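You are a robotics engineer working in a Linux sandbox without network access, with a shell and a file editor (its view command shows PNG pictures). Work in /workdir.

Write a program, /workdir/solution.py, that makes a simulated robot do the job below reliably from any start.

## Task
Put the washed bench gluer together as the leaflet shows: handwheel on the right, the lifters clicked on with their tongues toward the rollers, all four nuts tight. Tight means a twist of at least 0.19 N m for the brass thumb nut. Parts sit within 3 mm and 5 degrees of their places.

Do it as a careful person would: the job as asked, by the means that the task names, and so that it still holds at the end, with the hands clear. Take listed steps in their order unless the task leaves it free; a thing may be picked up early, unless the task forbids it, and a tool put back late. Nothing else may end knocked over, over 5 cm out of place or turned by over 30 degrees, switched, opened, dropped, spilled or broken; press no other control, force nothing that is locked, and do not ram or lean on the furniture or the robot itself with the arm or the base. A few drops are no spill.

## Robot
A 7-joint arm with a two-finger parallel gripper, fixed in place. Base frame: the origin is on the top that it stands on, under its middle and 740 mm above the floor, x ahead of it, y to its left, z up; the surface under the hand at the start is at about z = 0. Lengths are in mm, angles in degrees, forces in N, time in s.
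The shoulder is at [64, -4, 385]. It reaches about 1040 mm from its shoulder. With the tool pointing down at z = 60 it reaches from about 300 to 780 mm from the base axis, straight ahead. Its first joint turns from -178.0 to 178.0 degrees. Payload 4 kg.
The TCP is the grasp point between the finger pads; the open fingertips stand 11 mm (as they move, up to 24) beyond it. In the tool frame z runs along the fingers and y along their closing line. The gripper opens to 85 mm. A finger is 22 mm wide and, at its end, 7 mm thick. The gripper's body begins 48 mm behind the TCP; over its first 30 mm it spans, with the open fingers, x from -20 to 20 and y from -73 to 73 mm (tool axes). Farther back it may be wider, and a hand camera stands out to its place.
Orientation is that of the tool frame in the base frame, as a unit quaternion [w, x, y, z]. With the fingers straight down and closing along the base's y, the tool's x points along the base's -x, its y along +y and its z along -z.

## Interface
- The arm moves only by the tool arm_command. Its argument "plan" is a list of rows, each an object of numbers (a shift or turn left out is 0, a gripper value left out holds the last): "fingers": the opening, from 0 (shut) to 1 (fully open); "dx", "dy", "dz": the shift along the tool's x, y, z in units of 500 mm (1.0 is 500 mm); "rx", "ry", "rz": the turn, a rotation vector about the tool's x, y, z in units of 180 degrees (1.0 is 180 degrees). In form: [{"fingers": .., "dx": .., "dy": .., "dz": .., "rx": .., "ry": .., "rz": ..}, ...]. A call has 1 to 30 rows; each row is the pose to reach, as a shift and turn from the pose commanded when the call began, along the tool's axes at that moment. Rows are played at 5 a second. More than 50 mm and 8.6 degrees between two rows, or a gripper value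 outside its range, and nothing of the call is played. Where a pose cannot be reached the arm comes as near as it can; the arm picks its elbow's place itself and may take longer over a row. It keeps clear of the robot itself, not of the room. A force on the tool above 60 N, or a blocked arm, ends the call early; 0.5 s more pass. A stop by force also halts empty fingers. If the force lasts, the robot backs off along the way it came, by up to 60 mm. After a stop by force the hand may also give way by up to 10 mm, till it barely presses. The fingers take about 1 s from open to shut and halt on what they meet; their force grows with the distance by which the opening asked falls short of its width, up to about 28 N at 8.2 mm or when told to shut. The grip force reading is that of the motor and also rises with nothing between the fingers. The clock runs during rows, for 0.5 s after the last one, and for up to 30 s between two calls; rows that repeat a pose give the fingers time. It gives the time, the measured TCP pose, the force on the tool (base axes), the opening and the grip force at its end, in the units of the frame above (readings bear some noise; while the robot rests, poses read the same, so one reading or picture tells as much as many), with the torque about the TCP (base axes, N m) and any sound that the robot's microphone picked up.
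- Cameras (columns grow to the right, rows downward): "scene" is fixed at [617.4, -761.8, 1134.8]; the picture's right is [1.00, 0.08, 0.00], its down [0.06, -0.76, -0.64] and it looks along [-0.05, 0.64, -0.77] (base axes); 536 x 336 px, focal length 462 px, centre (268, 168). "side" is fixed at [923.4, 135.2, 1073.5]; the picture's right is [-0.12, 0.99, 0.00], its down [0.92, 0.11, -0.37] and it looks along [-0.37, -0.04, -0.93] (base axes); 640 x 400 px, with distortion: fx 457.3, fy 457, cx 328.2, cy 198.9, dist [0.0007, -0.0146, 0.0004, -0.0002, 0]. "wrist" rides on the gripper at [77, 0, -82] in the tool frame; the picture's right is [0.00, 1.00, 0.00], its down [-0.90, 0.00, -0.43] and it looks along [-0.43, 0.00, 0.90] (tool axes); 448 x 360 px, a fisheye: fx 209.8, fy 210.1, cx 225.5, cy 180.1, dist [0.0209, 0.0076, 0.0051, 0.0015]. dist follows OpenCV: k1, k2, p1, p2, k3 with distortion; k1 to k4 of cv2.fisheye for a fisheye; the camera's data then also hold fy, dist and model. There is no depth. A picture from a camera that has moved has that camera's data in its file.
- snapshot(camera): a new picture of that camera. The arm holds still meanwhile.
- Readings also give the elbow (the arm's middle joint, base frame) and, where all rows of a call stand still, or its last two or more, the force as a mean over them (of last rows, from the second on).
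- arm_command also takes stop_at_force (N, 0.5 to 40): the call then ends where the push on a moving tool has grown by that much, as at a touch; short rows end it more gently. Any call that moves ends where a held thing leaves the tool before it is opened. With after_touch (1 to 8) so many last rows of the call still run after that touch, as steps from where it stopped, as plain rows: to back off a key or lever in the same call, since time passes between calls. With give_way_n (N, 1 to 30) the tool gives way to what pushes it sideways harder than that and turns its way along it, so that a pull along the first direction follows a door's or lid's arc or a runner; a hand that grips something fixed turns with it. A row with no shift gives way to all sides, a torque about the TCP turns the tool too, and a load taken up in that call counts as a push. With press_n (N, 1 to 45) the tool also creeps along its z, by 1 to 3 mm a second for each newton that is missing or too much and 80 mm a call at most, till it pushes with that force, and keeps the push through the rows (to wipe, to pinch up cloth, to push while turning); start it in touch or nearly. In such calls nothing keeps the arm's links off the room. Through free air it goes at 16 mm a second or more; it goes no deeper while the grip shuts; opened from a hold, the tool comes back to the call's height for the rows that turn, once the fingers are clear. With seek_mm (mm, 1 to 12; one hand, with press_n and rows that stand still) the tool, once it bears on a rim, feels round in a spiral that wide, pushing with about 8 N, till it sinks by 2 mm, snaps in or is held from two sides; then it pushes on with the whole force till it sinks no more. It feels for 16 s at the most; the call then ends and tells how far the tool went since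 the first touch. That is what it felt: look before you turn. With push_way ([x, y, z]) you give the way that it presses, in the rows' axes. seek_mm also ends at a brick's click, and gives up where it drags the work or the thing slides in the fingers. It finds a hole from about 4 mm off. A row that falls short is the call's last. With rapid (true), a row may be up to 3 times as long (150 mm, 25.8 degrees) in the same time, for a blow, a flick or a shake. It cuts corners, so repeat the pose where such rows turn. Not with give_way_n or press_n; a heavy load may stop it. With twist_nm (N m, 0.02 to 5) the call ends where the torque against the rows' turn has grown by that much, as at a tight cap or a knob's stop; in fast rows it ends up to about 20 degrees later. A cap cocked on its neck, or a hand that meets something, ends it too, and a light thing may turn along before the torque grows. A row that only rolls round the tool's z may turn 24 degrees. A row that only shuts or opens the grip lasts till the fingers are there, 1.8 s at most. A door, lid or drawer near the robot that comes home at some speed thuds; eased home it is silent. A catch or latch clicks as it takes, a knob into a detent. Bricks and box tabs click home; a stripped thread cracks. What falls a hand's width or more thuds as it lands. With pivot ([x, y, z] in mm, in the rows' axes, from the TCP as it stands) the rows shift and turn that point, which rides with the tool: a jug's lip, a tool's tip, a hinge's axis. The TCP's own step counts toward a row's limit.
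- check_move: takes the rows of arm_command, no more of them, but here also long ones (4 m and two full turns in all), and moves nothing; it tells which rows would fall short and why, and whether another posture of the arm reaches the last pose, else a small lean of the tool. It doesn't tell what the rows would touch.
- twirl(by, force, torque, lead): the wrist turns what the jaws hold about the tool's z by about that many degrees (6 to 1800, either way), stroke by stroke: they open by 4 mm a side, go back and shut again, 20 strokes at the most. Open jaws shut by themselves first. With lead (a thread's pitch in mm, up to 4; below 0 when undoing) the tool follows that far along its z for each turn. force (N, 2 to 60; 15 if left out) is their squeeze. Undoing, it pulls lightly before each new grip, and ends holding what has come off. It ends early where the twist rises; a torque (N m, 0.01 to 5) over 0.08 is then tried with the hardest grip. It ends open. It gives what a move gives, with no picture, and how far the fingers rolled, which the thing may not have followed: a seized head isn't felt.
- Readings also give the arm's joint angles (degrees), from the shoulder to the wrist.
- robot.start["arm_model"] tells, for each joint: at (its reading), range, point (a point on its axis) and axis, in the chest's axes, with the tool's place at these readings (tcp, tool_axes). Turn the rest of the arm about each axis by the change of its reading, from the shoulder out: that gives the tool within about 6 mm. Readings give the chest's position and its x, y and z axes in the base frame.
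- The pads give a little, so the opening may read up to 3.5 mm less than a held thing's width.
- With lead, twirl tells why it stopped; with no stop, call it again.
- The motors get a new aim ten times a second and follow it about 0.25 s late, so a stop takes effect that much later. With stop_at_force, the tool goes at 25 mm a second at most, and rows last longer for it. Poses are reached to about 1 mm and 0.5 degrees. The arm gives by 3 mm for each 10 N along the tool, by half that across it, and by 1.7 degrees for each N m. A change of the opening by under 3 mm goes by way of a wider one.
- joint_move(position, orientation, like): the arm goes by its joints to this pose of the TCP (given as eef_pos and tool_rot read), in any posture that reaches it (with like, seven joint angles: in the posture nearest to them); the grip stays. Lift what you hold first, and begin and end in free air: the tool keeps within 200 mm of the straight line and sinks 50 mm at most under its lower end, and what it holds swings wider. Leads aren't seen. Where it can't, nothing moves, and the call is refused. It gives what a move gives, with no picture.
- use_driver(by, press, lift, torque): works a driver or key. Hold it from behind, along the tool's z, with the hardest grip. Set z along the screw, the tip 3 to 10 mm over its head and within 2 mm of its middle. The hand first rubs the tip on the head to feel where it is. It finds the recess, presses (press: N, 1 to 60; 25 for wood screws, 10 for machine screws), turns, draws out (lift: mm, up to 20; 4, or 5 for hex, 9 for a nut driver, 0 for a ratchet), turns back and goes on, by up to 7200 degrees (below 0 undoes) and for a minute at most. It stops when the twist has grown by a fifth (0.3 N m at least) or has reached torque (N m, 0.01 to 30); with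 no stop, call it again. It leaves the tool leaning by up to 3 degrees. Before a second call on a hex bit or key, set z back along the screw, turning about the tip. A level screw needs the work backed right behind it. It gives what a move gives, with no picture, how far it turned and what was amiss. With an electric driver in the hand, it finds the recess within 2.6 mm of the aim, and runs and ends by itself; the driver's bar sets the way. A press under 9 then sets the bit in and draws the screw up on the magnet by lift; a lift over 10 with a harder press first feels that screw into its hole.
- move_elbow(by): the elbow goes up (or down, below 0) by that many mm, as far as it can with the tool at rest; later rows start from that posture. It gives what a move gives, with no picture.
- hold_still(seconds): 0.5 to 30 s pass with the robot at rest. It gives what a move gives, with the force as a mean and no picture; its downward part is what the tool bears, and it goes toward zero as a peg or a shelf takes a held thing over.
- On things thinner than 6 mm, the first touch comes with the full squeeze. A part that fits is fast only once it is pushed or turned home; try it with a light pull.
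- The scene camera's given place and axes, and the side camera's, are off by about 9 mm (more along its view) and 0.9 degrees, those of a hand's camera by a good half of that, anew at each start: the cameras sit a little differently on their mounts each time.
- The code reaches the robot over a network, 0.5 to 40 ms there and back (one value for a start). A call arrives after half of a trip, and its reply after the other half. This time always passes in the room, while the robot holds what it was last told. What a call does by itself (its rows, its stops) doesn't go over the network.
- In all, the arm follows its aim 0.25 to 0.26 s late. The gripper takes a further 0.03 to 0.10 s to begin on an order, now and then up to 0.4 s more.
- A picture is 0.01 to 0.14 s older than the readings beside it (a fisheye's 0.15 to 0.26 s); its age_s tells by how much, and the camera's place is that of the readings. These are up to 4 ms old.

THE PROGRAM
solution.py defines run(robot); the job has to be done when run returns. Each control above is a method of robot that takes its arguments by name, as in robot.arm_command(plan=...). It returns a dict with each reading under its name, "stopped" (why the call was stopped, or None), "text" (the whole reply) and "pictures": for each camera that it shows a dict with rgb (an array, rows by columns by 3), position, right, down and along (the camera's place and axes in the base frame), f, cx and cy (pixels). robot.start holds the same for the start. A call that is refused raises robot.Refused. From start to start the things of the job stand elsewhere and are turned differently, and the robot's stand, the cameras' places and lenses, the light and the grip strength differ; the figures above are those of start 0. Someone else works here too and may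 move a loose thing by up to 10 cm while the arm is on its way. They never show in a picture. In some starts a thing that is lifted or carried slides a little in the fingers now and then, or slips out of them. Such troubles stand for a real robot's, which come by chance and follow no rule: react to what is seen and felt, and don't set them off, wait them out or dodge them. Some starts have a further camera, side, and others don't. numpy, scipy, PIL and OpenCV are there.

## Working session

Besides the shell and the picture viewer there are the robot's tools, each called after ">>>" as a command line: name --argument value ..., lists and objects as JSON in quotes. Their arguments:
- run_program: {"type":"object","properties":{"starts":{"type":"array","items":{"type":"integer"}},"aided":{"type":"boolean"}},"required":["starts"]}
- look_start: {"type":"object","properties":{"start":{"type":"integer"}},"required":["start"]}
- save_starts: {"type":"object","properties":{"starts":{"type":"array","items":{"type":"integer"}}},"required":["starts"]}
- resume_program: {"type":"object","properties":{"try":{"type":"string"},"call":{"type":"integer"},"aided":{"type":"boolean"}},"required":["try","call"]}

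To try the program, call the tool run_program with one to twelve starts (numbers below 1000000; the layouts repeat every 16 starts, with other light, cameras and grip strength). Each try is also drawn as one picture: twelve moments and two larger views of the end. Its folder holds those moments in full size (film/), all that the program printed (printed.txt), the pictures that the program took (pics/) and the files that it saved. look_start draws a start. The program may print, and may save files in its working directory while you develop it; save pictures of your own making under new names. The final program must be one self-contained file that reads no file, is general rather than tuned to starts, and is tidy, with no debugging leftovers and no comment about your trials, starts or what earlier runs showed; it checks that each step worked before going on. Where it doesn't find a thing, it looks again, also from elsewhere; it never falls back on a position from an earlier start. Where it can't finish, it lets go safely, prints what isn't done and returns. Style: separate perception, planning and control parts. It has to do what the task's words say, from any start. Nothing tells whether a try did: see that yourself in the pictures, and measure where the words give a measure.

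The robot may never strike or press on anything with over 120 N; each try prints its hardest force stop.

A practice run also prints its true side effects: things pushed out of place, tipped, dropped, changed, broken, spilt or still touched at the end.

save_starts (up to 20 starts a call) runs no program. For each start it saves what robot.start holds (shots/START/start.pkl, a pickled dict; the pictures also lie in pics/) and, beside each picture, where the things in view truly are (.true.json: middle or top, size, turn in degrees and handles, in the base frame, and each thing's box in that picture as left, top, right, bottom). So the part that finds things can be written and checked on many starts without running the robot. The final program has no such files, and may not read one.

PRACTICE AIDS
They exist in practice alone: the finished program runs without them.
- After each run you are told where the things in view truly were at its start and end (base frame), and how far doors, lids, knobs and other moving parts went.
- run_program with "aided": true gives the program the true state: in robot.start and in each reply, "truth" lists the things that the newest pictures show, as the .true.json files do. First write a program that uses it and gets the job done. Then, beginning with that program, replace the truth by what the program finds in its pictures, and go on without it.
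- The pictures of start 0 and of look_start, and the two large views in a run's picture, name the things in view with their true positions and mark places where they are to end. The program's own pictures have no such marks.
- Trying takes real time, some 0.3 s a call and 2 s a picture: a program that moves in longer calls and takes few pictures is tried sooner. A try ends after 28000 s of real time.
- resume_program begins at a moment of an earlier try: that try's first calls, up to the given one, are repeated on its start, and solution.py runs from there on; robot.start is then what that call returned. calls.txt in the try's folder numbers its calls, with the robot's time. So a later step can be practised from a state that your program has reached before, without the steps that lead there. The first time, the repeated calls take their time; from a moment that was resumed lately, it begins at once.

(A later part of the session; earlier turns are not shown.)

```bash
cd /workdir; cat src/h_grasp.py src/i_control.py
```

```text
def spun(kind, T, angles):
    """T turned about the thing's own axis of symmetry, counted from where its y axis is level."""
    if kind.spin is None:
        return [T]
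    up = T[2, :3]
    level = np.degrees(np.arctan2(-up[1], up[2]) if kind.spin is X else np.arctan2(up[1], up[0]))
    return [T @ pose(R=turn_about(kind.spin, level + a)) for a in angles]


def poses_like(kind, T):
    """The poses in which a thing looks and fits as it does at T."""
    return [U for twin in kind.twins for U in spun(kind, T @ twin, range(-180, 180, 15))]


class Hold:
    """A way to take a thing: the tool's pose in the thing's frame, and the thing's pose in the shut hand."""

    HOVER = 70.0

    def __init__(self, thing, grip, grasp, in_hand, cost):
        self.thing, self.grip, self.grasp, self.in_hand, self.cost = thing, grip, grasp, in_hand, cost
        self.opening = None

    @property
    def tool(self):
        return self.thing.T @ self.grasp

    def backed(self, by):
        return self.tool @ pose(-by * Z)

    @property
    def pads(self):
        return (fingertip(self.grip.width) - 6) * Z

    def shut_at(self, tool):
        """Allows for the tool having shut a little off its aim; across the pads the fingers put that right."""
        off = inverse(tool @ pose(self.pads)) @ self.tool @ pose(self.pads)
        slip = pose(off[:3, 3] * (1, 0, 1), turn(rotvec_of(off[:3, :3]) * Y))
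        self.in_hand = pose(self.pads) @ slip @ pose(-self.pads) @ self.in_hand

    def eased(self, goal):
        """A pose on the bench, tipped on its edge so that the tool leans less; let go there, the thing settles at goal."""
        pointing = goal[:3, :3] @ self.in_hand[2, :3]
        if self.thing.kind.spin is X or degrees_apart(pointing, -Z) < 35:
            return goal
        ahead, middle = unit(pointing * (1, 1, 0)), apply(goal, self.thing.kind.middle)
        feet = apply(goal, self.thing.shape.corners)
        edge = max(feet[feet[:, 2] < feet[:, 2].min() + 0.6], key=lambda p: p @ ahead)
        by = min(np.degrees(np.arctan2((edge - middle) @ ahead, middle[2])) - 18, degrees_apart(pointing, -Z) - 35)
        return pose(edge, turn_about(np.cross(Z, ahead), np.clip(by, 0, 35))) @ pose(-edge) @ goal

    @property
    def load(self):
        return self.thing.shape, self.in_hand


def holds_of(thing, reach, askews=(0,)):
    """The holds that the arm reaches, the best first: square to the thing, over its middle, and deep.

    askews: angles by which the pads may lean against the faces; the thing then tips into line as they shut.
    """
    found = []
    for T, grip, side in itertools.product(spun(thing.kind, thing.T, range(-90, 90, 15)), thing.kind.grips, (1, -1)):
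        closing = side * grip.axis
        down = max((s * a for a in np.eye(3) for s in (1, -1) if a @ closing == 0), key=lambda a: -T[2, :3] @ a)
        if -T[2, :3] @ down < 0.55 or (thing.kind.spin is X and down[0]):
            continue
        along, half = np.cross(closing, down), np.abs(down) @ grip.half
        deepest = min(2 * half - 2.5, 24.0)
        depths = np.linspace(deepest, grip.least, int(np.clip((deepest - grip.least) / 1.5, 0, 7)) + 1)
        for tilt, askew in itertools.product(range(-50, 51, 10), (0,) if thing.kind.spin is X else askews):
            R = turn_about(closing, tilt) @ np.c_[along, closing, down]
            sin, cos = np.sin(np.radians(tilt)), np.cos(np.radians(tilt))
            tips = grip.centre + np.sign(tilt) * 8 * ramp(abs(tilt), 5, 35) * cos * along - (half + 11 * abs(sin)) * down
            back, lopsided = pose(-fingertip(grip.width) * Z), turn_about(along, askew) @ R
            tool = T @ pose(tips + deepest * down, lopsided) @ back
            lean = degrees_apart(tool[:3, 2], -Z)
            cost = max(reach.strain(tool), reach.strain(tool @ pose(-Hold.HOVER * Z)), reach.strain(shifted(tool, 45 * Z)))
            cost += grip.cost + 0.1 * lean + 0.05 * abs(tilt) + 0.7 * abs(askew)
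            cost += sum(8 * ramp(angle_between(tool, missed), 45, 0) for missed in thing.missed_from)
            if lean > 56 or not np.isfinite(cost):
                continue
            for shift, depth in itertools.product(grip.shifts, depths):
                if depth - grip.width / 2 * np.sin(np.radians(abs(askew))) >= grip.least - 2:
                    at = tips + shift * along + depth * down
                    found.append(Hold(thing, grip, inverse(thing.T) @ T @ pose(at, lopsided) @ back, inverse(pose(at, R) @ back),
                                      cost + 0.12 * abs(shift) + 4 * (1 - depth / deepest)))
    return sorted(found, key=lambda hold: hold.cost)


class Planner:
    """Chooses how to take a thing so that it can be put on its seat, or put down where that becomes possible."""

    RELEASE_PLAY, MOST_LEAN = 5.0, 55.0

    def __init__(self, reach, scene):
        self.reach, self.scene = reach, scene

    def space(self, *without):
        return Space(self.reach, self.scene.things(*without), 0.0)

    def can_take(self, hold, space, margin):
        """Whether the hand gets in, shuts and lifts without touching anything else.  Sets the hold's opening."""
        width, tool = hold.grip.width, hold.tool
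        if any(space.arm_room(shifted(tool, rise * Z), width, 4.0) < margin for rise in (0, 20, 45)):
            return False
        for opening in np.minimum(width + np.array([16.0, 12.0, 8.0]), Arm.FULL_OPENING):
            if (gap(hand_shape(opening), tool, hold.thing, 4.0) > 1.5
                    and all(space.arm_room(hold.backed(by), opening, 4.0) >= margin for by in (0, 15, 35, hold.HOVER))):
                hold.opening = opening
                return True
        return False

    def placing(self, hold, goals, lean, rise, space, release_at=lambda goal: goal):
        """The best of the goal poses at which the hand can put the thing down from above and let go, with its cost."""
        options = []
        for goal in (T for T in goals if T[2, :3] @ hold.in_hand[2, :3] < 0.05):
            tool = release_at(goal) @ inverse(hold.in_hand)
            tilt = degrees_apart(tool[:3, 2], -Z)
            if tilt < lean + 2:
                options.append((0.1 * tilt + max(self.reach.strain(tool), self.reach.strain(shifted(tool, rise * Z))),
                                len(options), goal, tool))
        for cost, _, goal, tool in sorted(o for o in options if np.isfinite(o[0]))[:8]:
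            least = 3.5
            for up, play in itertools.product((0, 12, 30, rise), (0, self.RELEASE_PLAY)):
                if least >= 1.2:
                    least = min(least, space.arm_room(shifted(tool, up * Z), hold.grip.width + play, 3.5) + 0.15 * play)
            if least >= 1.2:
                return cost + ramp(least, 3.5, 1.2), goal
        return np.inf, None

    def to_seat(self, thing, seat, *gone):
        """A hold and the goal pose that take a thing straight to its seat, or None."""
        space, holds = self.space(thing, *gone), holds_of(thing, self.reach)
        goals, placings = poses_like(seat.kind, self.scene.frame.T @ seat.place), {}
        for margin in (3.0, 1.2):
            best, least = None, np.inf
            for hold in itertools.takewhile(lambda h: h.cost < least - 0.3, holds):
                key = (hold.in_hand.round(1) + 0.0).tobytes()
                if key not in placings:
                    placings[key] = self.placing(hold, goals, seat.lean, seat.entry + 30, space)
                cost, goal = placings[key]
                if hold.cost + cost < least and self.can_take(hold, space, margin):
                    best, least = (hold, goal), hold.cost + cost
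            if best:
                return best
        return None

    def bare_spots(self, thing):
        """Bare spots within easy reach, the best first: well inside the bench, with room for the thing and the hand."""
        need, space, costs = np.linalg.norm(thing.shape.high - thing.shape.low) / 2, self.space(), []
        for spot, room in self.scene.bare:
            radius = np.linalg.norm((spot - self.reach.shoulder)[:2])
            if room > 0.3 * need + 20 and 270 < radius < 740:
                gaps = {t: t.shape.clearance(apply(inverse(t.T), [spot + 6 * Z]))[0] for t in space.things}
                cost = (10 * ramp(min(room, *gaps.values()) - need, 45, -need / 2) + 6 * ramp(min(gaps[t] for t in space.tall), 110, 50)
                        + 15 * ramp(space.link_gaps(pose(spot, Reach.DOWN)).min(), 70, 0) + abs(radius - 470) / 40
                        + 10 * ramp(self.scene.inland(spot), 115, 45) + np.linalg.norm(spot - thing.middle) / 100)
                costs.append((cost, len(costs), spot))
        return [spot for _, _, spot in sorted(costs)]

    def resting_places(self, thing, lie, space):
        """For a few bare spots that are well apart, the turns in which a thing would lie free there."""
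        kind, taken = thing.kind, []
        yaws = (0,) if kind.spin is Z and abs(kind.lies[lie][2, 2]) > 0.5 else range(0, 360, 30)
        for spot in self.bare_spots(thing):
            if len(taken) < 8 and all(np.linalg.norm(spot - other) > 50 for other in taken):
                poses = (flat_pose(*spot[:2], 0, yaw) @ kind.lying(kind.lies[lie]) for yaw in yaws)
                if free := [T for T in poses if all(gap(kind.shape, T, t, 20.0) > 15 for t in space.things)]:
                    taken.append(spot)
                    yield free

    def suits(self, hold, lie):
        """Whether the hand would keep off the bench while it sets the thing down in this way of lying."""
        kind = hold.thing.kind
        goals = np.array(poses_like(kind, kind.lies[lie]))
        tools = (hold.eased(goal) @ inverse(hold.in_hand) for goal in goals[goals[:, 2, :3] @ hold.in_hand[2, :3] < 0.05])
        return any(degrees_apart(T[:3, 2], -Z) < self.MOST_LEAN and apply(T, hand_shape(hold.grip.width).corners)[:, 2].min() > 1.3
                   for T in tools)

    def bench_placings(self, holds, places, space):
        """For each of the places, the first of the holds that can set its thing down there; the handiest first."""
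        found = []
        for goals in (poses_like(holds[0].thing.kind, T) for T in places):
            placings = ((*self.placing(hold, goals, self.MOST_LEAN, 45, space, hold.eased), hold) for hold in holds)
            found += itertools.islice(((c + h.cost, h, goal) for c, goal, h in placings if goal is not None), 1)
        return [option[1:] for option in sorted(found, key=lambda option: option[0])]

    def leads_on(self, thing, goal, lie, seat):
        """Whether a thing put down at goal could go on from there: to its seat, or to a better way of lying."""
        kind, space = thing.kind, self.space(thing)
        if lie == 0:
            return seat is None or self.to_seat(Thing(kind, goal), seat, thing) is not None
        better = [i for i, T in enumerate(kind.lies) if T[2, 2] > kind.lies[lie][2, 2] + 0.5]
        return any(self.suits(h, i) and self.can_take(h, space, 1.5) for h in holds_of(Thing(kind, goal), self.reach) for i in better)

    def to_bench(self, thing, seat=None, held=None):
        """A hold and a goal pose that put a thing down on bare bench, as near upright as can be, or None."""
        kind, space = thing.kind, self.space(thing)
        can_take = functools.cache(lambda hold, margin: hold is held or self.can_take(hold, space, margin))

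        def uprightness(lie):
            return round(kind.lies[lie][2, 2])

        def likeness(lie):
            return max(T[2] @ (*thing.T[2, :3], 0) for T in poses_like(kind, kind.lies[lie]))

        lies = sorted(range(len(kind.lies)), key=lambda lie: (uprightness(lie), likeness(lie)), reverse=True)
        for askews, margin in (((0,), 1.5), ((0, -8, 8, -16, 16, -25, 25), 0.6)):
            holds = [held] if held else holds_of(thing, self.reach, askews)
            for _, equals in itertools.groupby(lies, uprightness):
                first = None
                for lie in equals:
                    fitting = list(itertools.islice((h for h in holds if self.suits(h, lie) and can_take(h, margin)), 24))
                    choices = (choice for places in (self.resting_places(thing, lie, space) if fitting else ())
                               for choice in self.bench_placings(fitting, places, space)[:12 if lie else 3])
                    for hold, goal in itertools.islice(choices, 24):
                        if self.leads_on(thing, goal, lie, seat):
                            return hold, goal
                        first = first or (hold, goal)
                if first:
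                    return first
        return None

    def way_out(self, hold):
        """Shifts that lift a thing clear: straight up, or first out from under what overhangs it."""
        thing, space = hold.thing, self.space(hold.thing)
        near = [(t, min(gap(thing.shape, thing.T, t, 4.0), 3.0)) for t in space.things if gap(thing.shape, thing.T, t, 90.0) < 90]

        def spare(way):
            corners = [np.zeros(3), *way, way[-1] + 45 * Z]
            steps = np.vstack([np.linspace(a, b, int(np.linalg.norm(b - a) / 6) + 2)[1:] for a, b in zip(corners, corners[1:])])
            least = 0.0
            for d in steps:
                gained = 0.3 * max(np.abs(d).sum() - 6, 0)
                least = min([least, space.arm_room(shifted(hold.tool, d), hold.grip.width, 2.0) - 1.0]
                            + [gap(thing.shape, shifted(thing.T, d), t, 4.0) - min(at_rest + gained, 3.0) for t, at_rest in near])
                if least < -6:
                    break
            return least

        aside = [far * turn_about(Z, bearing)[:, 0] for far in (12, 25, 50) for bearing in range(0, 360, 30)]
        best, most = None, -np.inf
        for way in [[45 * Z]] + [[4 * Z, 4 * Z + d, 45 * Z + d] for d in aside]:
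            left = spare(way)
            if left > most + 0.5:
                best, most = way, left
            if most > -1.0:
                break
        return best

    def way_round(self, hold, start, end):
        """Low tool poses between start and end that take a small part round the gluer rather than across it."""
        frame, space = self.scene.frame.T, self.space()
        a, b = (apply(inverse(frame) @ T @ hold.in_hand, hold.thing.kind.middle)[:2] for T in (start, end))
        low, high = FRAME.shape.low[:2] - 30, FRAME.shape.high[:2] + 35

        @functools.cache
        def tool_at(*spot):
            heights = np.arange(min(start[2, 3], end[2, 3]), 180, 20)
            tools = (shifted(end, frame[:3, :3] @ (*(spot - b), z - end[2, 3])) for z in heights)
            return next((T for T in tools if self.reach.strain(T) < 5 and space.arm_room(T, hold.grip.width, 15.0, hold.load) > 14), None)

        def risk(way):
            total = 0.0
            for p, q in zip([a, *way], [*way, b]):
                P = np.linspace(p, q, 30)
                over, in_front = np.mean(((P > low + 25) & (P < high - 25)).all(1)), np.mean(P[:, 1] < low[1] + 25)
                total += 30 + np.linalg.norm(np.subtract(q, p)) * (1 + 8 * over + in_front)
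            return total

        corners = list(itertools.product(*zip(low, high)))
        gates = [[], [(low[0], b[1])], [(high[0], b[1])], [(b[0], low[1])], [(b[0], high[1])]]
        ways = [[*rest, *gate] for gate in gates for n in range(3) for rest in itertools.permutations(corners, n)]
        return next([tool_at(*p) for p in way] for way in sorted(ways, key=risk) if all(tool_at(*p) is not None for p in way))

    def in_the_way(self, thing):
        """A loose part that lies on top of the thing, or None."""
        for other in self.scene.loose:
            if other is not thing and other.kind in PARTS and other.middle[2] > thing.middle[2]:
                if min(gap(thing.shape, shifted(thing.T, rise * Z), other, 1.0) for rise in (4, 8, 14, 22)) < -1.5:
                    return other
        return None


# ===================================================================== control

class Arm:
    """Moves the robot, and keeps its newest readings."""

    FULL_OPENING, CLEAR_HEIGHT, ELBOW_ASTRAY = 85.0, 390.0, 225.0

    def __init__(self, robot):
        self.robot, self.reach, self.sounds = robot, Reach(robot.start), []
        self.note(robot.start)

    def note(self, reply):
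        w, x, y, z = reply["tool_rot"]
        self.T = pose(reply["eef_pos"], Rotation.from_quat([x, y, z, w]).as_matrix())
        self.opening, self.force = reply["gripper_width"], np.array(reply["force"])
        self.reply, self.stopped = reply, reply["stopped"]
        self.sounds += re.findall(r"snap|pop", str(reply.get("heard")))

    @property
    def clicked(self):
        return self.sounds[-1:] == ["snap"]

    def call(self, control, **arguments):
        try:
            self.note(getattr(self.robot, control)(**arguments))
        except self.robot.Refused as refusal:
            raise Trouble(f"the robot refused {control}: {refusal}") from None

    def rows(self, poses, opening=None):
        plan, spin = [], np.zeros(3)
        for T in poses:
            step = inverse(self.T) @ T
            short = rotvec_of(step[:3, :3])
            spin = min(short, short - 2 * np.pi * unit(short), key=lambda r: np.linalg.norm(r - spin))
            values = np.r_[step[:3, 3] / 500, spin / np.pi]
            plan.append(dict(zip(("dx", "dy", "dz", "rx", "ry", "rz"), map(float, values))))
            if opening is not None:
                plan[-1]["fingers"] = float(np.clip(opening / self.FULL_OPENING, 0, 1))
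        return plan

    def can_follow(self, path):
        """Asks the robot whether it would get through these poses."""
        keep = np.unique(np.linspace(0, len(path) - 1, 30).round().astype(int))
        try:
            return not self.robot.check_move(plan=self.rows([path[i] for i in keep])).get("would fall short")
        except self.robot.Refused:
            return True

    def follow(self, path, speed=45.0, opening=None, **options):
        """Goes through the poses at speed (mm a row), starting and stopping softly.  False if it was stopped."""
        path = [self.T] + list(path)
        rate = min(8.0, speed / 3)
        effort = np.cumsum([0] + [max(distance(A, B) / speed, angle_between(A, B) / rate, 1e-6)
                                  for A, B in zip(path, path[1:])])
        calls = int(effort[-1] / 20) + 1
        for start in np.arange(calls) * effort[-1] / calls:
            count = int(effort[-1] / calls + 1) + (4 if speed > 8 else 0)
            pace = np.minimum(np.minimum(np.arange(count) + 1, (count - np.arange(count)) * 0.7), 3 if speed > 8 else 0.7)
            marks = np.interp(start + np.cumsum(pace) / pace.sum() * effort[-1] / calls, effort, np.arange(len(path)))
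            poses = [between(path[i], path[i + 1], m - i) for m in marks for i in [min(int(m), len(path) - 2)]]
            self.call("arm_command", plan=self.rows(poses, opening), **options)
            if self.stopped or distance(self.T, poses[-1]) > 12:
                return False
        return True

    def feel(self, T, force, speed=4.0):
        """Goes straight to T, or until it touches something.  False if it did."""
        return self.follow([T], speed, stop_at_force=force)

    def settle(self, T, tolerance, tries=4):
        """Corrects the pose by small steps till the readings are within tolerance."""
        for _ in range(tries):
            if distance(self.T, T) < tolerance and angle_between(self.T, T) < 0.3:
                break
            self.call("arm_command", plan=self.rows([between(self.T, T, 0.5), between(self.T, T, 0.85)]))

    def press(self, force, seek=None):
        """Pushes straight down with a force; with seek it first feels round for the way in."""
        options = {"seek_mm": seek} if seek else {}
        self.call("arm_command", plan=[{}] * 3, press_n=force, push_way=(-self.T[2, :3]).tolist(), **options)

    def rub(self, shift, force):
        """Shifts aside and back while pushing down, so that a part slips off a ledge that it has caught on."""
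        plan = self.rows([shifted(self.T, share * shift) for share in (0, 0, 0, 0.5, 1, 1, 1, 0.5, 0.2, 0.2)])
        self.call("arm_command", plan=plan, press_n=force, push_way=(-self.T[2, :3]).tolist())

    def twirl(self, by, torque):
        """Screws on with the hardest grip, and ends open.  True if the twist rose to torque."""
        self.call("twirl", by=float(np.clip(by, 6, 1800)), force=60, torque=torque, lead=THREAD_PITCH)
        return "twist" in str(self.stopped)

    def wrench(self, by, torque):
        """Rolls slowly with the hardest grip, which may slip, then opens and goes back.  True if the twist rose to torque."""
        start, opening = self.T, self.opening
        self.set_fingers(0)
        self.call("arm_command", plan=[{"rz": by / 180 * (i + 1) / 30} for i in range(30)], twist_nm=torque)
        firm = "torque" in str(self.stopped)
        self.set_fingers(opening)
        self.follow([start])
        self.settle(start, 0.7, 2)
        return firm

    def set_fingers(self, opening):
        self.call("arm_command", plan=self.rows([self.T] * 3, opening))

    def elbow_off(self):
        return np.linalg.norm(self.reach.elbow(self.T) - self.reply["elbow"])

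    def raise_elbow(self, allowed=60.0):
        """Brings the elbow back over the arm, since the plans count on that."""
        if allowed < self.elbow_off() < self.ELBOW_ASTRAY:
            self.call("move_elbow", by=float(max(self.reach.elbow(self.T)[2] - self.reply["elbow"][2], 0) + 5))

    def go_along(self, path, space, speed, opening):
        """Follows a path in stretches, between which the elbow is raised.  False if the elbow would not keep clear."""
        while path:
            count = space.stretch(self.reply["joint angles"], [self.T] + path)
            if not count and self.elbow_off() > 20.0:
                self.raise_elbow(20.0)
                count = space.stretch(self.reply["joint angles"], [self.T] + path)
            if not count and self.elbow_off() > 45.0 or self.elbow_off() > self.ELBOW_ASTRAY:
                return False
            count = max(count, 1)
            *_, guess = self.reach.drifting_elbows(self.reply["joint angles"], [self.T] + path[:count])  # dev
            if not self.follow(path[:count], speed, opening):
                raise Trouble(f"the arm stopped on its way: {self.stopped}")
            log("elbow", count, len(path), "miss", np.linalg.norm(guess - self.reply["elbow"]), "off", self.elbow_off(), "room", space.link_gaps(self.T, np.array(self.reply["elbow"])), "q", np.round(self.reply["joint angles"]))
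            path = path[count:]
            self.raise_elbow(20.0 if path else 60.0)
        return True

    def unwind(self, B):
        """Changes to the elbow-up posture, high over everything, and ends above B."""
        here, there = self.reach.coordinates(self.T), self.reach.coordinates(B)
        height = self.CLEAR_HEIGHT
        if here[2] < height:
            self.follow([self.reach.pose_at(np.r_[here[:2], z, here[3:]]) for z in np.linspace(here[2], height, 8)[1:]])
        if self.T[2, 3] < height - 40:
            raise Trouble("the arm cannot rise to change its posture")
        T = self.reach.pose_at((there[0], np.clip(there[1], 380, 600), height, 0, 0, there[5]))
        x, y, z, w = map(float, Rotation.from_matrix(T[:3, :3]).as_quat())
        self.call("joint_move", position=T[:3, 3].tolist(), orientation=[w, x, y, z], like=self.reach.joints(T).tolist())

    def travel(self, B, space, opening, load=None, speed=45.0):
        """Goes to B through free room.  With a load the grip stays as it is."""
        self.raise_elbow()
        for tries_left in (3, 2, 1, 0):
            path = space.route(self.T, B, max(opening, self.opening), load, self.reply["joint angles"][6])
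            if path is None:
                raise Trouble("there is no free way for the hand")
            unwound = tries_left < 3 and self.elbow_off() < 60.0
            if self.can_follow(path):
                if self.go_along(path, space, speed, None if load else opening):
                    return
            elif unwound:
                break
            if tries_left:
                self.unwind(B)
        raise Trouble("the place is out of the arm's reach")

    def picture(self, camera="wrist"):
        self.call("hold_still", seconds=0.6)
        return self.robot.snapshot(camera=camera)["pictures"][camera]
```

```bash
cd /workdir; cat src/j_eyes.py
```

```text
class Eyes:
    """Takes the hand camera to where it is needed, and keeps the scene up to date."""

    SURVEY = (((-200, 50), (-170, -130), (170, -130), (200, 50)), ((380, 50), (370, -110), (-370, -110), (-380, 50)),
              ((-550, 50), (-540, -110), (540, -110), (550, 50)), ((0, -250), (0, 150)))

    def __init__(self, arm, scene):
        self.arm, self.scene = arm, scene
        self.mount, self.offset, self.tone, self.overviews = np.eye(4), np.zeros(3), None, []

    def view(self):
        view = View(self.arm.picture(), self.arm.opening, self.tone)
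        view.correct(self.mount, self.offset)
        return view

    def look(self, target, span, level=0.0, wish=None):
        """A view of target from about span away, or None.  The hand keeps above level."""
        space = Space(self.arm.reach, self.scene.things(), level)
        for T in itertools.islice(space.viewpoints(target, span, self.arm.T, wish), 3):
            with contextlib.suppress(Trouble):
                self.arm.travel(T, space, Arm.FULL_OPENING)
                return self.view()
        return None

    def find_station(self):
        """Finds the frame and the leaflet behind it, from high above."""
        start = [View(p, self.arm.opening if name == "wrist" else None) for name, p in self.arm.robot.start["pictures"].items()]
        around = [turn_about(Z, bearing) @ (480, 0, 0) for bearing in (0, 40, 80, -40, -80)]
        for place in [T[:3, 3] for T in guess_frames(start, (300, 0), 800)] + around:
            view = self.look(place, 450, 270.0)
            frame = view and find_frame(view, place)
            if frame:
                break
        else:
            raise Trouble("the gluer's frame is nowhere to be seen")
        self.tone, self.scene.frame = bench_tone_around(view, frame), frame
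        self.scene.fixed.append(frame)
        views = [view]
        for x in (0, -250, 250):
            views += filter(None, [self.look(apply(frame.T, (x, 270, 120)), 380, 270.0)])
            leaflet = find_leaflet(views, frame)
            if leaflet and leaflet.score > 0.3:
                break
        if leaflet:
            self.scene.fixed.append(leaflet)
        return self.calibrate(views, leaflet)

    def calibrate(self, views, leaflet):
        """Measures the frame's pose and the camera's mounting from several sides.  Returns all views taken."""
        frame, offsets = self.scene.frame, []
        sightings = [Thing(FRAME, frame.T, view=frame.view)]
        side = 1 if self.arm.reach.coordinates(self.arm.T)[5] > 0 else -1
        for lean, roll in ((0, 125), (0, 50), (-25, 50), (-25, -50), (0, -50), (0, -125)):
            view = self.look(apply(frame.T, 30 * Z), 240, 0.0, (lean, side * roll))
            if view:
                views.append(view)
                offsets.append(self.arm.T[:3, 3] - apply(view.given, inverse(CAMERA_MOUNT)[:3, 3]))
                self.offset = np.median(offsets, 0)
                sighting = sight_frame(view, frame.T)
                if sighting.score > 0.55:
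                    sightings.append(sighting)
                self.mount, frame.T = solve_mount(sightings, self.offset)
        if len(sightings) < 4:
            raise Trouble("the frame cannot be measured")
        for view in views:
            view.bench = self.tone
            view.__dict__.pop("paints", None)
            view.correct(self.mount, self.offset)
        if leaflet:
            leaflet.T = max(leaflet, find_leaflet(views[:3], frame) or leaflet, key=lambda t: t.score).T
        return views

    def survey(self, views, kinds, fallen=()):
        """Looks over the bench in widening rings till all things of these kinds are known."""
        frame = self.scene.frame
        for number, ring in enumerate(self.SURVEY):
            if any(self.scene.missing(kind) > 0 for kind in kinds):
                views += filter(None, [self.look(apply(frame.T, (x, y, 0)), 270) for x, y in ring])
                self.scene.discover(views, frame.T @ pose(-30 * Y), (min(400 + 150 * number, 600), 330), fallen)
        return views

    def overlook(self):
        """Takes pictures of the gluer from two sides, and keeps them to tell later what has changed."""
        side = 1 if self.arm.reach.coordinates(self.arm.T)[5] > 0 else -1
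        views = [self.look(apply(self.scene.frame.T, 50 * Z), 240, wish=(0, roll * side)) for roll in (75, -75)]
        self.overviews = list(filter(None, views))

    def look_again(self, before):
        """A new view from where an earlier one was taken, or None."""
        with contextlib.suppress(Trouble):
            self.arm.travel(before.tool, Space(self.arm.reach, self.scene.things(), 0.0), Arm.FULL_OPENING)
            self.arm.settle(before.tool, 0.6)
            return self.view()
        return None

    def search(self, kind, point):
        """Looks for a thing that has fallen onto the gluer, or lies askew near a point."""
        known, middle = self.scene.things(), apply(self.scene.frame.T, 50 * Z)
        pairs = [(before, after) for before in self.overviews[::-1] for after in [self.look_again(before)] if after]
        views = [after for _, after in pairs]
        votes = [paint_votes(kind, after, known, changes(before, after, middle)) for before, after in pairs]
        place = Volume(views, votes, middle - (170, 170, 47), middle + (170, 170, 80), 6.0, known).best_place(0.6 * kind.length)
        log("search", kind.name, apply(inverse(self.scene.frame.T), place))
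        for roll in (0, 110, -110):
            for view in filter(None, [self.look(place, 160, wish=(0, roll))]):
                views.append(view)
                votes.append(paint_votes(kind, view, known))
        dump(kind=kind, pairs=pairs, views=views, known=known, place=place, frame=self.scene.frame)
        self.scene.discover(views, flat_pose(*place[:2]), (150, 150), [kind])
        if self.scene.missing(kind, Scene.CERTAIN) > 0:
            found = fit_anyhow(kind, place, views, votes, known)
            log("found", found.score, found.middle, found.T[2, :3])
            for view in views[2:]: show(view, [found], f"f{views.index(view)}")  # dev
            self.scene.add(found)

    def find_lost(self, kind, point):
        """Looks for a thing that was lost over a point."""
        self.scene.dropped.add(kind)
        self.inspect(point)
        if self.scene.missing(kind, Scene.CERTAIN) > 0:
            self.search(kind, point)

    def inspect(self, point):
        """Looks closely at a place, for things in any way of lying."""
        view = self.look(point, 190)
        if view:
            self.scene.review(view)
            self.scene.discover([view], flat_pose(*point[:2]), (170, 170), PARTS)

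    def locate(self, kind):
        """The loose things of a kind; if none is trusted, it looks at the doubtful places and then everywhere."""
        def known(trust=Scene.SURE):
            return [t for t in self.scene.loose if t.kind is kind and t.trust >= trust]
        for attempt in range(2):
            hints = sorted((t for t in self.scene.hints if t.kind is kind), key=lambda t: -t.score)
            while hints and not known():
                place = hints[0].middle
                self.inspect(place)
                hints = [t for t in hints if np.linalg.norm(t.middle - place) > 60]
            if known():
                return known()
            self.scene.hints = [t for t in self.scene.hints if t.kind is not kind]
            if not attempt:
                self.survey([], [kind], [kind])
        if not known(-np.inf):
            raise Trouble(f"no {kind.name} is to be seen")
        return known(-np.inf)
```

```bash
cd /workdir; cat src/k_job.py
```

```text
class Hand:
    """Takes things, carries them and puts them down, and knows what it holds."""

    EMPTY = 1.0

    def __init__(self, arm, eyes, planner):
        self.arm, self.eyes, self.planner, self.scene = arm, eyes, planner, eyes.scene
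        self.hold, self.parted_at, self.doubts = None, np.zeros(3), 0

    @property
    def held_pose(self):
        return self.arm.T @ self.hold.in_hand

    def tool_for(self, goal, rise=0.0):
        return shifted(goal @ inverse(self.hold.in_hand), rise * Z)

    def height_over(self, goal):
        middle = self.hold.thing.kind.middle
        return (apply(self.held_pose, middle) - apply(goal, middle))[2]

    def grips(self, grip):
        return max(grip.width - 3.5, self.EMPTY) < self.arm.opening < grip.width + 3.0

    def approach(self, thing, plan):
        """Hovers over a thing and plans anew till a close look bears the plan out.  Returns plan's hold and goal."""
        choice = plan(thing)
        for _ in range(4):
            if choice is None:
                return None, None
            hold, before = choice[0], thing.T
            self.arm.travel(hold.backed(hold.HOVER), self.planner.space(), Arm.FULL_OPENING)
            view = self.eyes.view()
            self.scene.review(view)
            settled = thing in self.scene.loose and thing.T[2, 2] > 0.5 and not thing.setbacks
            self.scene.discover([view], flat_pose(*thing.middle[:2]), (150, 150), () if settled else [thing.kind])
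            if thing not in self.scene.loose:
                raise Trouble(f"the {thing.kind.name} is no longer where it was")
            log("hover", thing.kind.name, thing.middle, "moved", distance(before, thing.T), angle_between(before, thing.T), "score", thing.score)
            if (distance(before, thing.T) < 5 and angle_between(before, thing.T) < 5
                    and self.planner.can_take(hold, self.planner.space(thing), 1.0)):
                return choice
            choice = plan(thing)
        raise Trouble(f"the {thing.kind.name} cannot be made out")

    def take(self, hold):
        """Goes down from over the thing, shuts the fingers on it and lifts it."""
        arm, thing = self.arm, hold.thing
        arm.follow([hold.backed(hold.HOVER - 10)], 6.0, hold.opening)
        if arm.feel(hold.backed(12), 6.0, 5.0):
            arm.feel(hold.tool, 4.0, 3.0)
        short = (inverse(hold.tool) @ arm.T)[2, 3]
        log("short", short, arm.stopped) if abs(short) > 2.5 else None
        if abs(short) < 2.5 or not arm.stopped:
            arm.settle(hold.tool, 1.0, 2)
        if distance(arm.T, hold.tool) < 3.0:
            hold.shut_at(arm.T)
            arm.set_fingers(0)
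            log("grip", arm.opening, hold.grip.width, "off", apply(inverse(arm.T), hold.tool[:3, 3]), "force", arm.reply["grip_force"])
            if self.grips(hold.grip):
                return self.lift(hold)
            arm.set_fingers(hold.opening)
        arm.follow([hold.backed(hold.HOVER)], 12.0)
        thing.missed_from.append(hold.tool)
        self.eyes.inspect(thing.middle)
        raise Trouble(f"the fingers missed the {thing.kind.name}")

    def lift(self, hold):
        """Lifts what the fingers have shut on; if it does not come along as it should, puts it back."""
        arm, thing = self.arm, hold.thing
        path = [arm.T] + [shifted(arm.T, d) for d in self.planner.way_out(hold)]
        log("way out", path[-1][:3, 3] - path[0][:3, 3]) if len(path) > 2 else None
        self.scene.loose.remove(thing)
        self.hold = hold
        for T in path[1:]:
            if not arm.follow([T], 8.0 if T is path[-1] else 4.0):
                break
        try:
            self.check()
        except Trouble:
            if arm.opening > self.EMPTY:
                arm.follow(path[-2::-1], 2.0, stop_at_force=4.0)
                self.let_go(hold.opening)
                self.eyes.inspect(thing.middle)
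            raise

    def check(self):
        """Makes sure that the thing is still held, and measures how it sits in the fingers."""
        hold = self.hold
        view = self.eyes.view()
        found = fit_held(hold.thing.kind, hold.in_hand, hold.pads, view, self.scene.things())
        show(view, [Thing(hold.thing.kind, view.tool @ hold.in_hand), found])
        log("held", found.score, "w", self.arm.opening, "force", self.arm.force)
        if not self.grips(hold.grip) or found.score < 0.3 - 0.08 * self.doubts:
            self.doubts += self.grips(hold.grip)
            raise Trouble(f"the {hold.thing.kind.name} is not in the fingers as it was taken")
        hold.in_hand = inverse(view.tool) @ found.T

    def carry(self, goal, rise):
        """Takes the thing to a height over its goal."""
        hold, end = self.hold, self.tool_for(goal, rise)
        for T in (self.planner.way_round(hold, self.arm.T, end) if hold.thing.shape.radius < 60 else []) + [end]:
            self.arm.travel(T, self.planner.space(), hold.grip.width, hold.load, 30.0)

    def lower(self, seat, goal):
        """Lets the part down into its guides by touch, feeling for them if need be.  True if it went in."""
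        def is_in(within):
            return self.grips(self.hold.grip) and (self.height_over(goal) < seat.stop + within or self.arm.clicked)

        arm = self.arm
        for aside in seat.asides:
            aim = shifted(goal, aside * self.scene.frame.T[:3, 0])
            above = self.tool_for(aim, seat.entry + 4)
            if arm.feel(above, 5.0, 5.0):
                arm.settle(above, 0.5, 2)
                if len(seat.asides) == 1 or arm.feel(self.tool_for(aim, seat.entry - 6), 2.5, 1.0):
                    arm.feel(self.tool_for(aim, seat.stop - 4), 5.0, 2.0)
            log("down", (apply(self.held_pose, seat.kind.middle) - apply(goal, seat.kind.middle)) @ self.scene.frame.T[:3, :3], arm.sounds[-1:])
            if self.height_over(goal) < seat.entry - 10 or not self.grips(self.hold.grip):
                break
        if not is_in(2.5) and self.grips(self.hold.grip):
            arm.press(9.0, 3.0)
            log("seek", (apply(self.held_pose, seat.kind.middle) - apply(goal, seat.kind.middle)) @ self.scene.frame.T[:3, :3])
        return is_in(4.8)

    def let_go(self, opening=None):
        """Opens the fingers a little and draws the hand up."""
        hold, self.hold, self.parted_at = self.hold, None, self.held_pose[:3, 3]
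        self.arm.set_fingers(opening or hold.grip.width + Planner.RELEASE_PLAY)
        self.withdraw()

    def withdraw(self):
        self.arm.feel(shifted(self.arm.T, 30 * Z), 8.0, 5.0)
        self.arm.follow([shifted(self.arm.T, 30 * Z)], 15.0)

    def put_down(self, goal):
        """Sets the thing down on the bench, by touch."""
        release = self.hold.eased(goal)
        self.carry(release, 40)
        if self.arm.feel(self.tool_for(release, 10), 3.0, 4.0):
            self.arm.feel(self.tool_for(release, -6), 2.5, 1.5)
        log("put down at", self.height_over(release), self.arm.force, "eased", angle_between(goal, release), goal[2, :3])
        if self.arm.opening < self.EMPTY:
            raise Trouble(f"the {self.hold.thing.kind.name} slipped out")
        self.scene.loose.append(Thing(self.hold.thing.kind, goal))
        self.let_go()

    def empty(self):
        """After trouble: sets down what is held, or looks for it where it was lost."""
        if self.hold is None:
            return
        self.arm.call("hold_still", seconds=0.5)
        thing, place = self.hold.thing, self.held_pose[:3, 3] * (1, 1, 0)
        self.arm.feel(shifted(self.arm.T, max(140 - self.held_pose[2, 3], 10) * Z), 15.0, 5.0)
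        if self.arm.opening > self.EMPTY:
            thing.T = self.held_pose
            choice = self.planner.to_bench(thing, held=self.hold)
            if choice is None:
                raise Trouble(f"there is no room to put the {thing.kind.name} down")
            self.put_down(choice[1])
            place = choice[1][:3, 3]
        self.hold, self.parted_at = None, place
        self.eyes.find_lost(thing.kind, place)


class Job:
    """Fits the parts one by one, and checks each."""

    def __init__(self, robot):
        self.arm, self.scene = Arm(robot), Scene()
        self.eyes, self.planner = Eyes(self.arm, self.scene), Planner(self.arm.reach, self.scene)
        self.hand = Hand(self.arm, self.eyes, self.planner)
        self.todo, self.flaws = list(SEATS), []

    def get_to_know_bench(self):
        self.scene.map_bare_bench(self.eyes.survey(self.eyes.find_station(), PARTS))

    def choose(self, seat):
        """The handiest loose part for a seat."""
        def rank(t):
            return t.setbacks, self.planner.in_the_way(t) is not None, t.score < Scene.CERTAIN, distance(t.T, self.goal_of(seat))
        return min(self.eyes.locate(seat.kind), key=rank)

    def fetch(self, seat):
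        """Gets a part for this seat into the hand, held so that it can be fitted.  Returns its goal pose."""
        for _ in range(6):
            thing = self.choose(seat)
            cover = self.planner.in_the_way(thing)
            try:
                hold, goal = (None, None) if cover else self.hand.approach(thing, lambda t: self.planner.to_seat(t, seat))
                if hold:
                    self.hand.take(hold)
                    return goal
                self.shift(cover or thing, None if cover else seat)
            except Trouble:
                thing.setbacks += 1
                raise
        raise Trouble(f"the {seat.kind.name} cannot be held as it needs to be")

    def shift(self, thing, seat):
        """Moves a thing to bare bench: out of the way, or to be taken anew from there for its seat."""
        hold, goal = self.hand.approach(thing, lambda t: self.planner.to_bench(t, seat))
        if not hold:
            self.eyes.inspect(thing.middle)
            raise Trouble(f"the fingers cannot get at the {thing.kind.name}")
        self.hand.take(hold)
        self.hand.put_down(goal)

    def insert(self, seat, goal):
        """Carries the held part over its seat and lets it down; if it will not go in, looks at it anew."""
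        arm, hand = self.arm, self.hand
        for _ in range(3):
            hand.carry(goal, seat.entry + 25)
            hand.check()
            checkpoint(self, f"over{SEATS.index(seat)}", goal=goal)
            if hand.lower(seat, goal):
                return
            arm.feel(shifted(arm.T, (seat.entry + 15 - min(hand.height_over(goal), seat.entry)) * Z), 15.0, 4.0)
        raise Trouble(f"the {seat.kind.name} will not go onto its seat")

    def release(self, seat, goal):
        """Pushes the part home where it needs that, and lets go of it."""
        if seat.kind is LIFTER and not self.arm.clicked:
            self.arm.press(10.0)
        if seat.kind in (BLOCK, STRAP):
            self.arm.rub(2.0 * unit(seat.place[0, 3] * self.scene.frame.T[:3, 0]), 6.0)
            log("rub", self.hand.height_over(goal))
        self.hand.let_go()
        self.arm.set_fingers(Arm.FULL_OPENING)

    def is_on(self, seat):
        """Looks whether a part sits on this seat.  One that sits wrongly there counts as loose again.

        A nut that sinks past the thread's start without being turned is upside down.
        """
        kind, goal, others = seat.kind, self.goal_of(seat), self.scene.things()
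        target, views = apply(goal, kind.middle), []
        for roll, least, play in ((None, 0.58, 3.0), (70, 0.58, 3.0), (-70, 0.5, 4.0)):
            at_hand = roll is None and np.linalg.norm(self.arm.T[:3, 3] - target) < 130
            views += filter(None, [self.eyes.view() if at_hand else self.eyes.look(target, 200, wish=roll and (0, roll))])
            found = fit_seated(kind, goal, views, others, np.arange(0, seat.stop + 1, 4.0))
            log("confirm", found.score, "rise", highest_rise(found, goal), angle_between(found.T, goal))
            show(views[-1], [Thing(kind, goal), found])
            if found.score > least and abs(highest_rise(found, goal) - seat.stop) < play:
                return True
        found = fit_seated(kind, goal, views, others, np.arange(0, seat.entry + 1, 4.0))
        if kind is NUT and highest_rise(found, goal) < seat.stop:
            found.T = found.T @ kind.turned(X, 180)
        if found.score > 0.55 and highest_rise(found, goal) > 0 and not overlaps(found, self.scene.loose):
            self.scene.loose.append(found)
        return False

    def goal_of(self, seat):
        return self.scene.frame.T @ seat.place

    def go_over(self, point, opening, rolls):
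        """Puts the upright fingers' tips 30 mm over a point of the gluer, and returns the pose that would touch it."""
        tools = [pose(point, self.scene.frame.T[:3, :3] @ turn_about(Z, roll) @ Reach.DOWN) @ pose(-fingertip(opening) * Z)
                 for roll in rolls]
        tool = min(tools, key=lambda T: self.arm.reach.strain(T) + angle_between(T, self.arm.T) / 90)
        self.arm.travel(shifted(tool, 30 * Z), self.planner.space(), opening)
        return tool

    def click_home(self, lifter):
        """Presses on a lifter's back with shut fingers till it clicks."""
        for force in (10.0, 18.0):
            tool = self.go_over(apply(lifter.T, LIFTER.shape.high * Z), 0.0, range(0, 360, 90))
            self.arm.feel(shifted(tool, -7 * Z), force, 2.0)
            self.hand.withdraw()
            if self.arm.clicked:
                return
        self.flaws.append("a sheet lifter was not heard to click")

    def screw_down(self, nut):
        """Runs a nut that sits on its thread down to the strap."""
        arm, width, height, stiff = self.arm, NUT.grips[0].width, 7.5, False
        self.go_over(nut.T[:3, 3] + (height + 2.5) * Z, width + 12, range(0, 360, 15))
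        arm.raise_elbow(25.0)
        for _ in range(8):
            found = fit_seated(NUT, nut.T, [self.eyes.view()], self.scene.things(nut), (height, 0, 4, 8))
            if found.score > 0.4:
                height = max(found.T[2, 3] - nut.T[2, 3], 0)
            log("nut", found.score, height, stiff, arm.reply["elbow"])
            tool = pose(nut.T[:3, 3] + (height + 2.5 + fingertip(width)) * Z, turn_about(Z, yaw_of(arm.T)) @ Reach.DOWN)
            if distance(arm.T, tool) > 4 and not arm.feel(tool, 5.0, 3.0):
                raise Trouble("the fingers do not get round a thumb nut")
            arm.settle(tool, 0.7, 2)
            if stiff and height < 2.0:
                return
            stiff = arm.twirl(height / THREAD_PITCH * 360 + 200, 0.13)
            height = max(height - arm.reply["fingers rolled"] / 360 * THREAD_PITCH, 0)
        raise Trouble("a thumb nut does not run down its thread")

    def tighten(self):
        """Turns the nut between the fingers on, stroke by stroke, then tests that it stands the twist asked for."""
        checkpoint(self, f"snug{len(self.scene.fitted)}")
        arm = self.arm
        arm.follow([arm.T @ pose(R=turn_about(Z, min(arm.reply["joint angles"][6] + 65, 0)))])
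        for _ in range(3):
            for _ in range(4):
                arm.wrench(90, TIGHT_TWIST + 0.14)
            if arm.wrench(60, TIGHT_TWIST + 0.03):
                return
        self.flaws.append("a thumb nut may not be tight")

    def secure(self, seat, part):
        """Clicks on or screws down a part that sits on its seat."""
        if seat.kind is LIFTER and not self.arm.clicked:
            self.click_home(part)
        if seat.kind is NUT:
            self.screw_down(part)
            self.tighten()
            self.hand.withdraw()

    def place(self, seat):
        """Gets a part onto its seat, trying anew after trouble."""
        for tries_left in range(7, -1, -1):
            goal = None
            try:
                self.hand.empty()
                goal = self.fetch(seat)
                self.arm.sounds.clear()
                self.insert(seat, goal)
                self.release(seat, goal)
            except Trouble as trouble:
                log("TROUBLE", trouble)
                if not tries_left:
                    raise
                with contextlib.suppress(Trouble):
                    self.hand.empty()
            near = np.linalg.norm((self.hand.parted_at - self.goal_of(seat)[:3, 3])[:2]) < 100
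            if goal is not None and self.hand.hold is None and near and self.is_on(seat):
                return
        raise Trouble(f"the {seat.kind.name} does not stay on its seat")

    def fit(self, seat):
        self.hand.doubts = 0
        self.eyes.overlook()
        self.place(seat)
        part = Thing(seat.kind, self.goal_of(seat))
        self.scene.loose = [t for t in self.scene.loose if not overlaps(t, [part])]
        self.scene.fitted.append(part)
        for tries_left in (2, 1, 0):
            try:
                self.secure(seat, part)
                return self.todo.remove(seat)
            except Trouble as trouble:
                log("TROUBLE", trouble)
                if not tries_left:
                    raise
                self.hand.withdraw()

    def looks_displaced(self, part, views):
        others = self.scene.things(part)
        if evidence(part.shape, part.T, views, others)[2] < 0.5:
            return False
        found = fit_seated(part.kind, part.T, views, others)
        log("final", part.kind.name, found.score, highest_rise(found, part.T))
        return found.score < 0.35 or abs(highest_rise(found, part.T)) > 4.0

    def look_over(self):
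        """Checks that the parts in sight are all still in their places; where in doubt, from further sides."""
        target, views, doubted = apply(self.scene.frame.T, 70 * Z), [], self.scene.fitted
        for rolls in ((60, -60), (-130, 0, 130)):
            if doubted:
                views += filter(None, [self.eyes.look(target, 220, wish=(0, roll)) for roll in rolls])
                doubted = [part for part in doubted if self.looks_displaced(part, views)]
        self.flaws += [f"a {part.kind.name} does not look in place" for part in doubted]

    def stand_clear(self):
        """Sets down what is still held, and takes the hand up out of the way."""
        with contextlib.suppress(Trouble):
            self.hand.empty()
        if self.hand.hold is None and self.arm.T[2, 3] < 220:
            with contextlib.suppress(Trouble):
                self.arm.feel(shifted(self.arm.T, (220 - self.arm.T[2, 3]) * Z), 10.0, 5.0)


def run(robot):
    job = Job(robot)
    try:
        job.get_to_know_bench()
        for seat in SEATS:
            job.fit(seat)
        job.look_over()
    except Trouble as trouble:
        job.flaws.append(f"{trouble}; still to fit: {', '.join(seat.kind.name for seat in job.todo)}")
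    finally:
        job.stand_clear()
    print("Not done: " + "; ".join(job.flaws) if job.flaws else "The bench gluer is put together.")
```

```bash
cd /workdir/dev; cat t36.py; cat core.py; cat ed.py; cat lg.sh; ls ../runs | tail -30; ls ../runs/*/d_*.pkl | wc -l; du -sh ../runs; df -h /workdir | tail -1
```

```text
from core import *
import core
core._rec()
NAMES={v:k for k,v in KINDS.items()}
exec(os.environ.get('SET',''),core.__dict__)
for p in sorted(sum([glob.glob('/workdir/runs/'+a) for a in sys.argv[1:]],[])):
    d=core._U(open(p,'rb')).load(); kind,known,V=d['kind'],d['known'],d['views']; n=int(p[-8:-4])
    if os.environ.get('K') and not any(k in kind.name for k in os.environ['K'].split(',')): continue
    for t in known: t.shape=t.kind.shape
    known=[t for t in known if not (t.kind is kind and kind.count==1)]
    mid=apply(d['frame'].T,50*Z); np_=len(d['pairs'])
    votes=[paint_votes(kind,a,known,changes(b,a,mid)) for b,a in d['pairs']]+[paint_votes(kind,v,known) for v in V[np_:]]
    tr=[t for f in sorted(glob.glob(p[:-10]+'s_*.pkl')) if n-30<int(f[-8:-4])<=n for t in (pickle.load(open(f,'rb'))['truth'] or []) if t['name']==NAMES[kind]]
    place=Volume(V[:np_],votes[:np_],mid-(170,170,47),mid+(170,170,80),6.0,known).best_place(.6*kind.length)
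    t0=time.time(); f=fit_anyhow(kind,place,V,votes,known)
    near=min(tr,key=lambda t:np.linalg.norm(t['centre']-place),default=None)
    print(p[14:],kind.name,round(f.score,2),f.middle.round(),f.T[2,:3],'err',near and round(np.linalg.norm(near['centre']-f.middle),1),'place off',near and round(np.linalg.norm(near['centre']-place)),'t',round(time.time()-t0),flush=True)
import glob, pickle, json, time, sys, os
os.environ['OMP_NUM_THREADS']='1'; os.environ['OPENBLAS_NUM_THREADS']='1'
for _f in sorted(glob.glob('/workdir/src/*.py')): exec(compile(open(_f).read(),_f,'exec'))
np.set_printoptions(suppress=True,precision=2,linewidth=170)
from vw import save, grid
def draw(view,things,scale=1.0,color=(255,40,0),im=None):
    if im is None: im=cv2.resize(view.rgb.astype(np.uint8),None,fx=scale,fy=scale,interpolation=cv2.INTER_CUBIC)
    for t in things:
        P,_,w=visible_edges(t.shape,t.T,view,())
        for u in (view.project(apply(t.T,P))+.5)*scale-.5: cv2.circle(im,tuple((u*8).round().astype(int)),4,color,-1,cv2.LINE_AA,3)
    return im
def truths(s):
    seen={}
    for f in glob.glob(f'/workdir/shots/{s}/pics/*.true.json'):
        for t in json.load(open(f))['things']: seen[(t['name'],tuple(t['centre']))]=t
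    return list(seen.values())
def load(run):
    d=pickle.load(open(f'/workdir/runs/{run}/shots.pkl','rb'))
    V=[]
    for s in d['shots']:
        v=View(s['pic'],s['last']['gripper_width'] if s['cam']=='wrist' else None); v.tag=s['tag']; v.shot=s; V.append(v)
    return d,V
RUNS={s:f'010_start{s}' for s in (0,1,2,3,4,5,7)}; RUNS.update({s:f'011_start{s}' for s in (6,9,11,12,13,14,15)})
def calibrated(run):
    d,V=load(run); cache=f'/workdir/runs/{run}/cal.pkl'
    if os.path.exists(cache): T,mount,offset,tone=pickle.load(open(cache,'rb'))
    else:
        start=[View(p,85 if c=='wrist' else None) for c,p in d['start']['pictures'].items()]
        F=find_frame(V[0],guess_frames(start,(300,0),800)[0][:3,3]); tone=bench_tone_around(V[0],F)
        offset=np.median([np.array(v.shot['last']['eef_pos'])-v.tool[:3,3] for v in V],0)
        S=[F]; mount,T=solve_mount(S,offset)
        for v in V[2:]+V[1:2]:
            v.correct(mount,offset,5)
            if evidence(FRAME.shape,T,[v])[2]<.6: continue
            f=sight_frame(v,T)
            if f.score>.6: S.append(f); mount,T=solve_mount(S,offset)
            else: print('weak',v.tag,f.score)
        pickle.dump((T,mount,offset,tone),open(cache,'wb'))
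    for v in V: v.bench=tone; v.correct(mount,offset)
    return d,V,Thing(FRAME,T),mount,offset
def all_truth(d):
    seen={}
    for tr in [d['start'].get('truth')]+[s['truth'] for s in d['shots']]:
        for t in tr or []: seen[(t['name'],tuple(np.round(np.array(t['centre'])/8)))]=t
    out=[]
    for t in seen.values():
        if not any(o['name']==t['name'] and np.linalg.norm(np.subtract(o['centre'],t['centre']))<6 for o in out): out.append(t)
    return out
KINDS={'glue trough':TROUGH,'brass glue roller':GLUE_ROLLER,'rubber feed roller':FEED_ROLLER,'blue bearing block':BLOCK,'black top strap':STRAP,'feed table':TABLE,'brass thumb nut':NUT,'white sheet lifter':LIFTER,'roller rest':ROLLER_REST,'feed table rest':TABLE_REST,'leaflet':LEAFLET}
def true_thing(t):
    k=KINDS[t['name']]; yaw=t['yaw']+(90 if k.spin is X else 0)
    return Thing(k,flat_pose(*t['centre'],yaw)@pose(-k.middle*(k is not GLUE_ROLLER)))
def zoom(v,things,centre,width,size=300):
    c=v.project(np.array([centre],float))[0]; k=size/(width*v.focus[0]/np.linalg.norm(v.eye-centre))
    M=np.array([[k,0,size/2-k*c[0]],[0,k,size/2-k*c[1]]]); im=cv2.warpAffine(v.rgb,M,(size,size),flags=cv2.INTER_CUBIC).clip(0,255).astype(np.uint8)
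    for n,t in enumerate(things):
        P,_,w=visible_edges(t.shape,t.T,v,())
        for u in v.project(apply(t.T,P))*k+M[:,2]: cv2.circle(im,tuple((u*8).round().astype(int)),5,[(255,0,0),(0,255,0),(0,120,255)][n%3],-1,cv2.LINE_AA,3)
    return im
def _rec():
    if 'restore' not in globals(): exec(compile(open('/workdir/dev/rec.py').read(),'rec','exec'),globals())
def ckpt(path):
    _rec(); f=open(sorted(glob.glob('/workdir/runs/'+path))[-1],'rb'); pickle.load(f); return _U(f).load()
def shot(run,n,job=None):
    job=job or ckpt(run+'/c_*survey.pkl')[0]
    s=pickle.load(open(f'/workdir/runs/{run}/s_{n:04d}.pkl','rb')); v=View(s['pic'],s['last']['gripper_width'],job.eyes.tone); v.correct(job.eyes.mount,job.eyes.offset); v.shot=s; return v
def sub(path, old, new):
    path='/workdir/src/'+path; s=open(path).read(); assert s.count(old)==1, (path, s.count(old), old); open(path,'w').write(s.replace(old,new))
def block(path, start, end, new):
    path='/workdir/src/'+path; s=open(path).read(); a=s.index(start); b=s.index(end,a+1) if end else len(s); open(path,'w').write(s[:a]+new+s[b:])
#!/bin/bash
# lg.sh run [pattern]
grep -vE "\]    fit |TOUCHong as the tool got$|CHECKPOINT (over|done)|hardest|stops so" runs/$1/log.txt | grep -E "${2:-.}" | sed -E 's/ t=[0-9.]+ p=\[[^]]*\]//; s/ m=\[[^]]*\]//; s/'"'"'push_way'"'"': \[[^]]*\],? ?//' | cut -c1-${3:-210}
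030_start11
030_start12
030_start13
030_start7
030_start9
031_start7
032_start16
032_start17
032_start18
032_start19
032_start20
032_start21
033_start23
033_start25
033_start29
033_start30
033_start35
033_start37
034_start32
034_start33
034_start34
034_start36
034_start38
034_start40
035_start0
035_start10
035_start11
035_start12
035_start15
035_start3
25
4.6G	../runs
/dev/vda        252G  6.0G   76G   8% /
```

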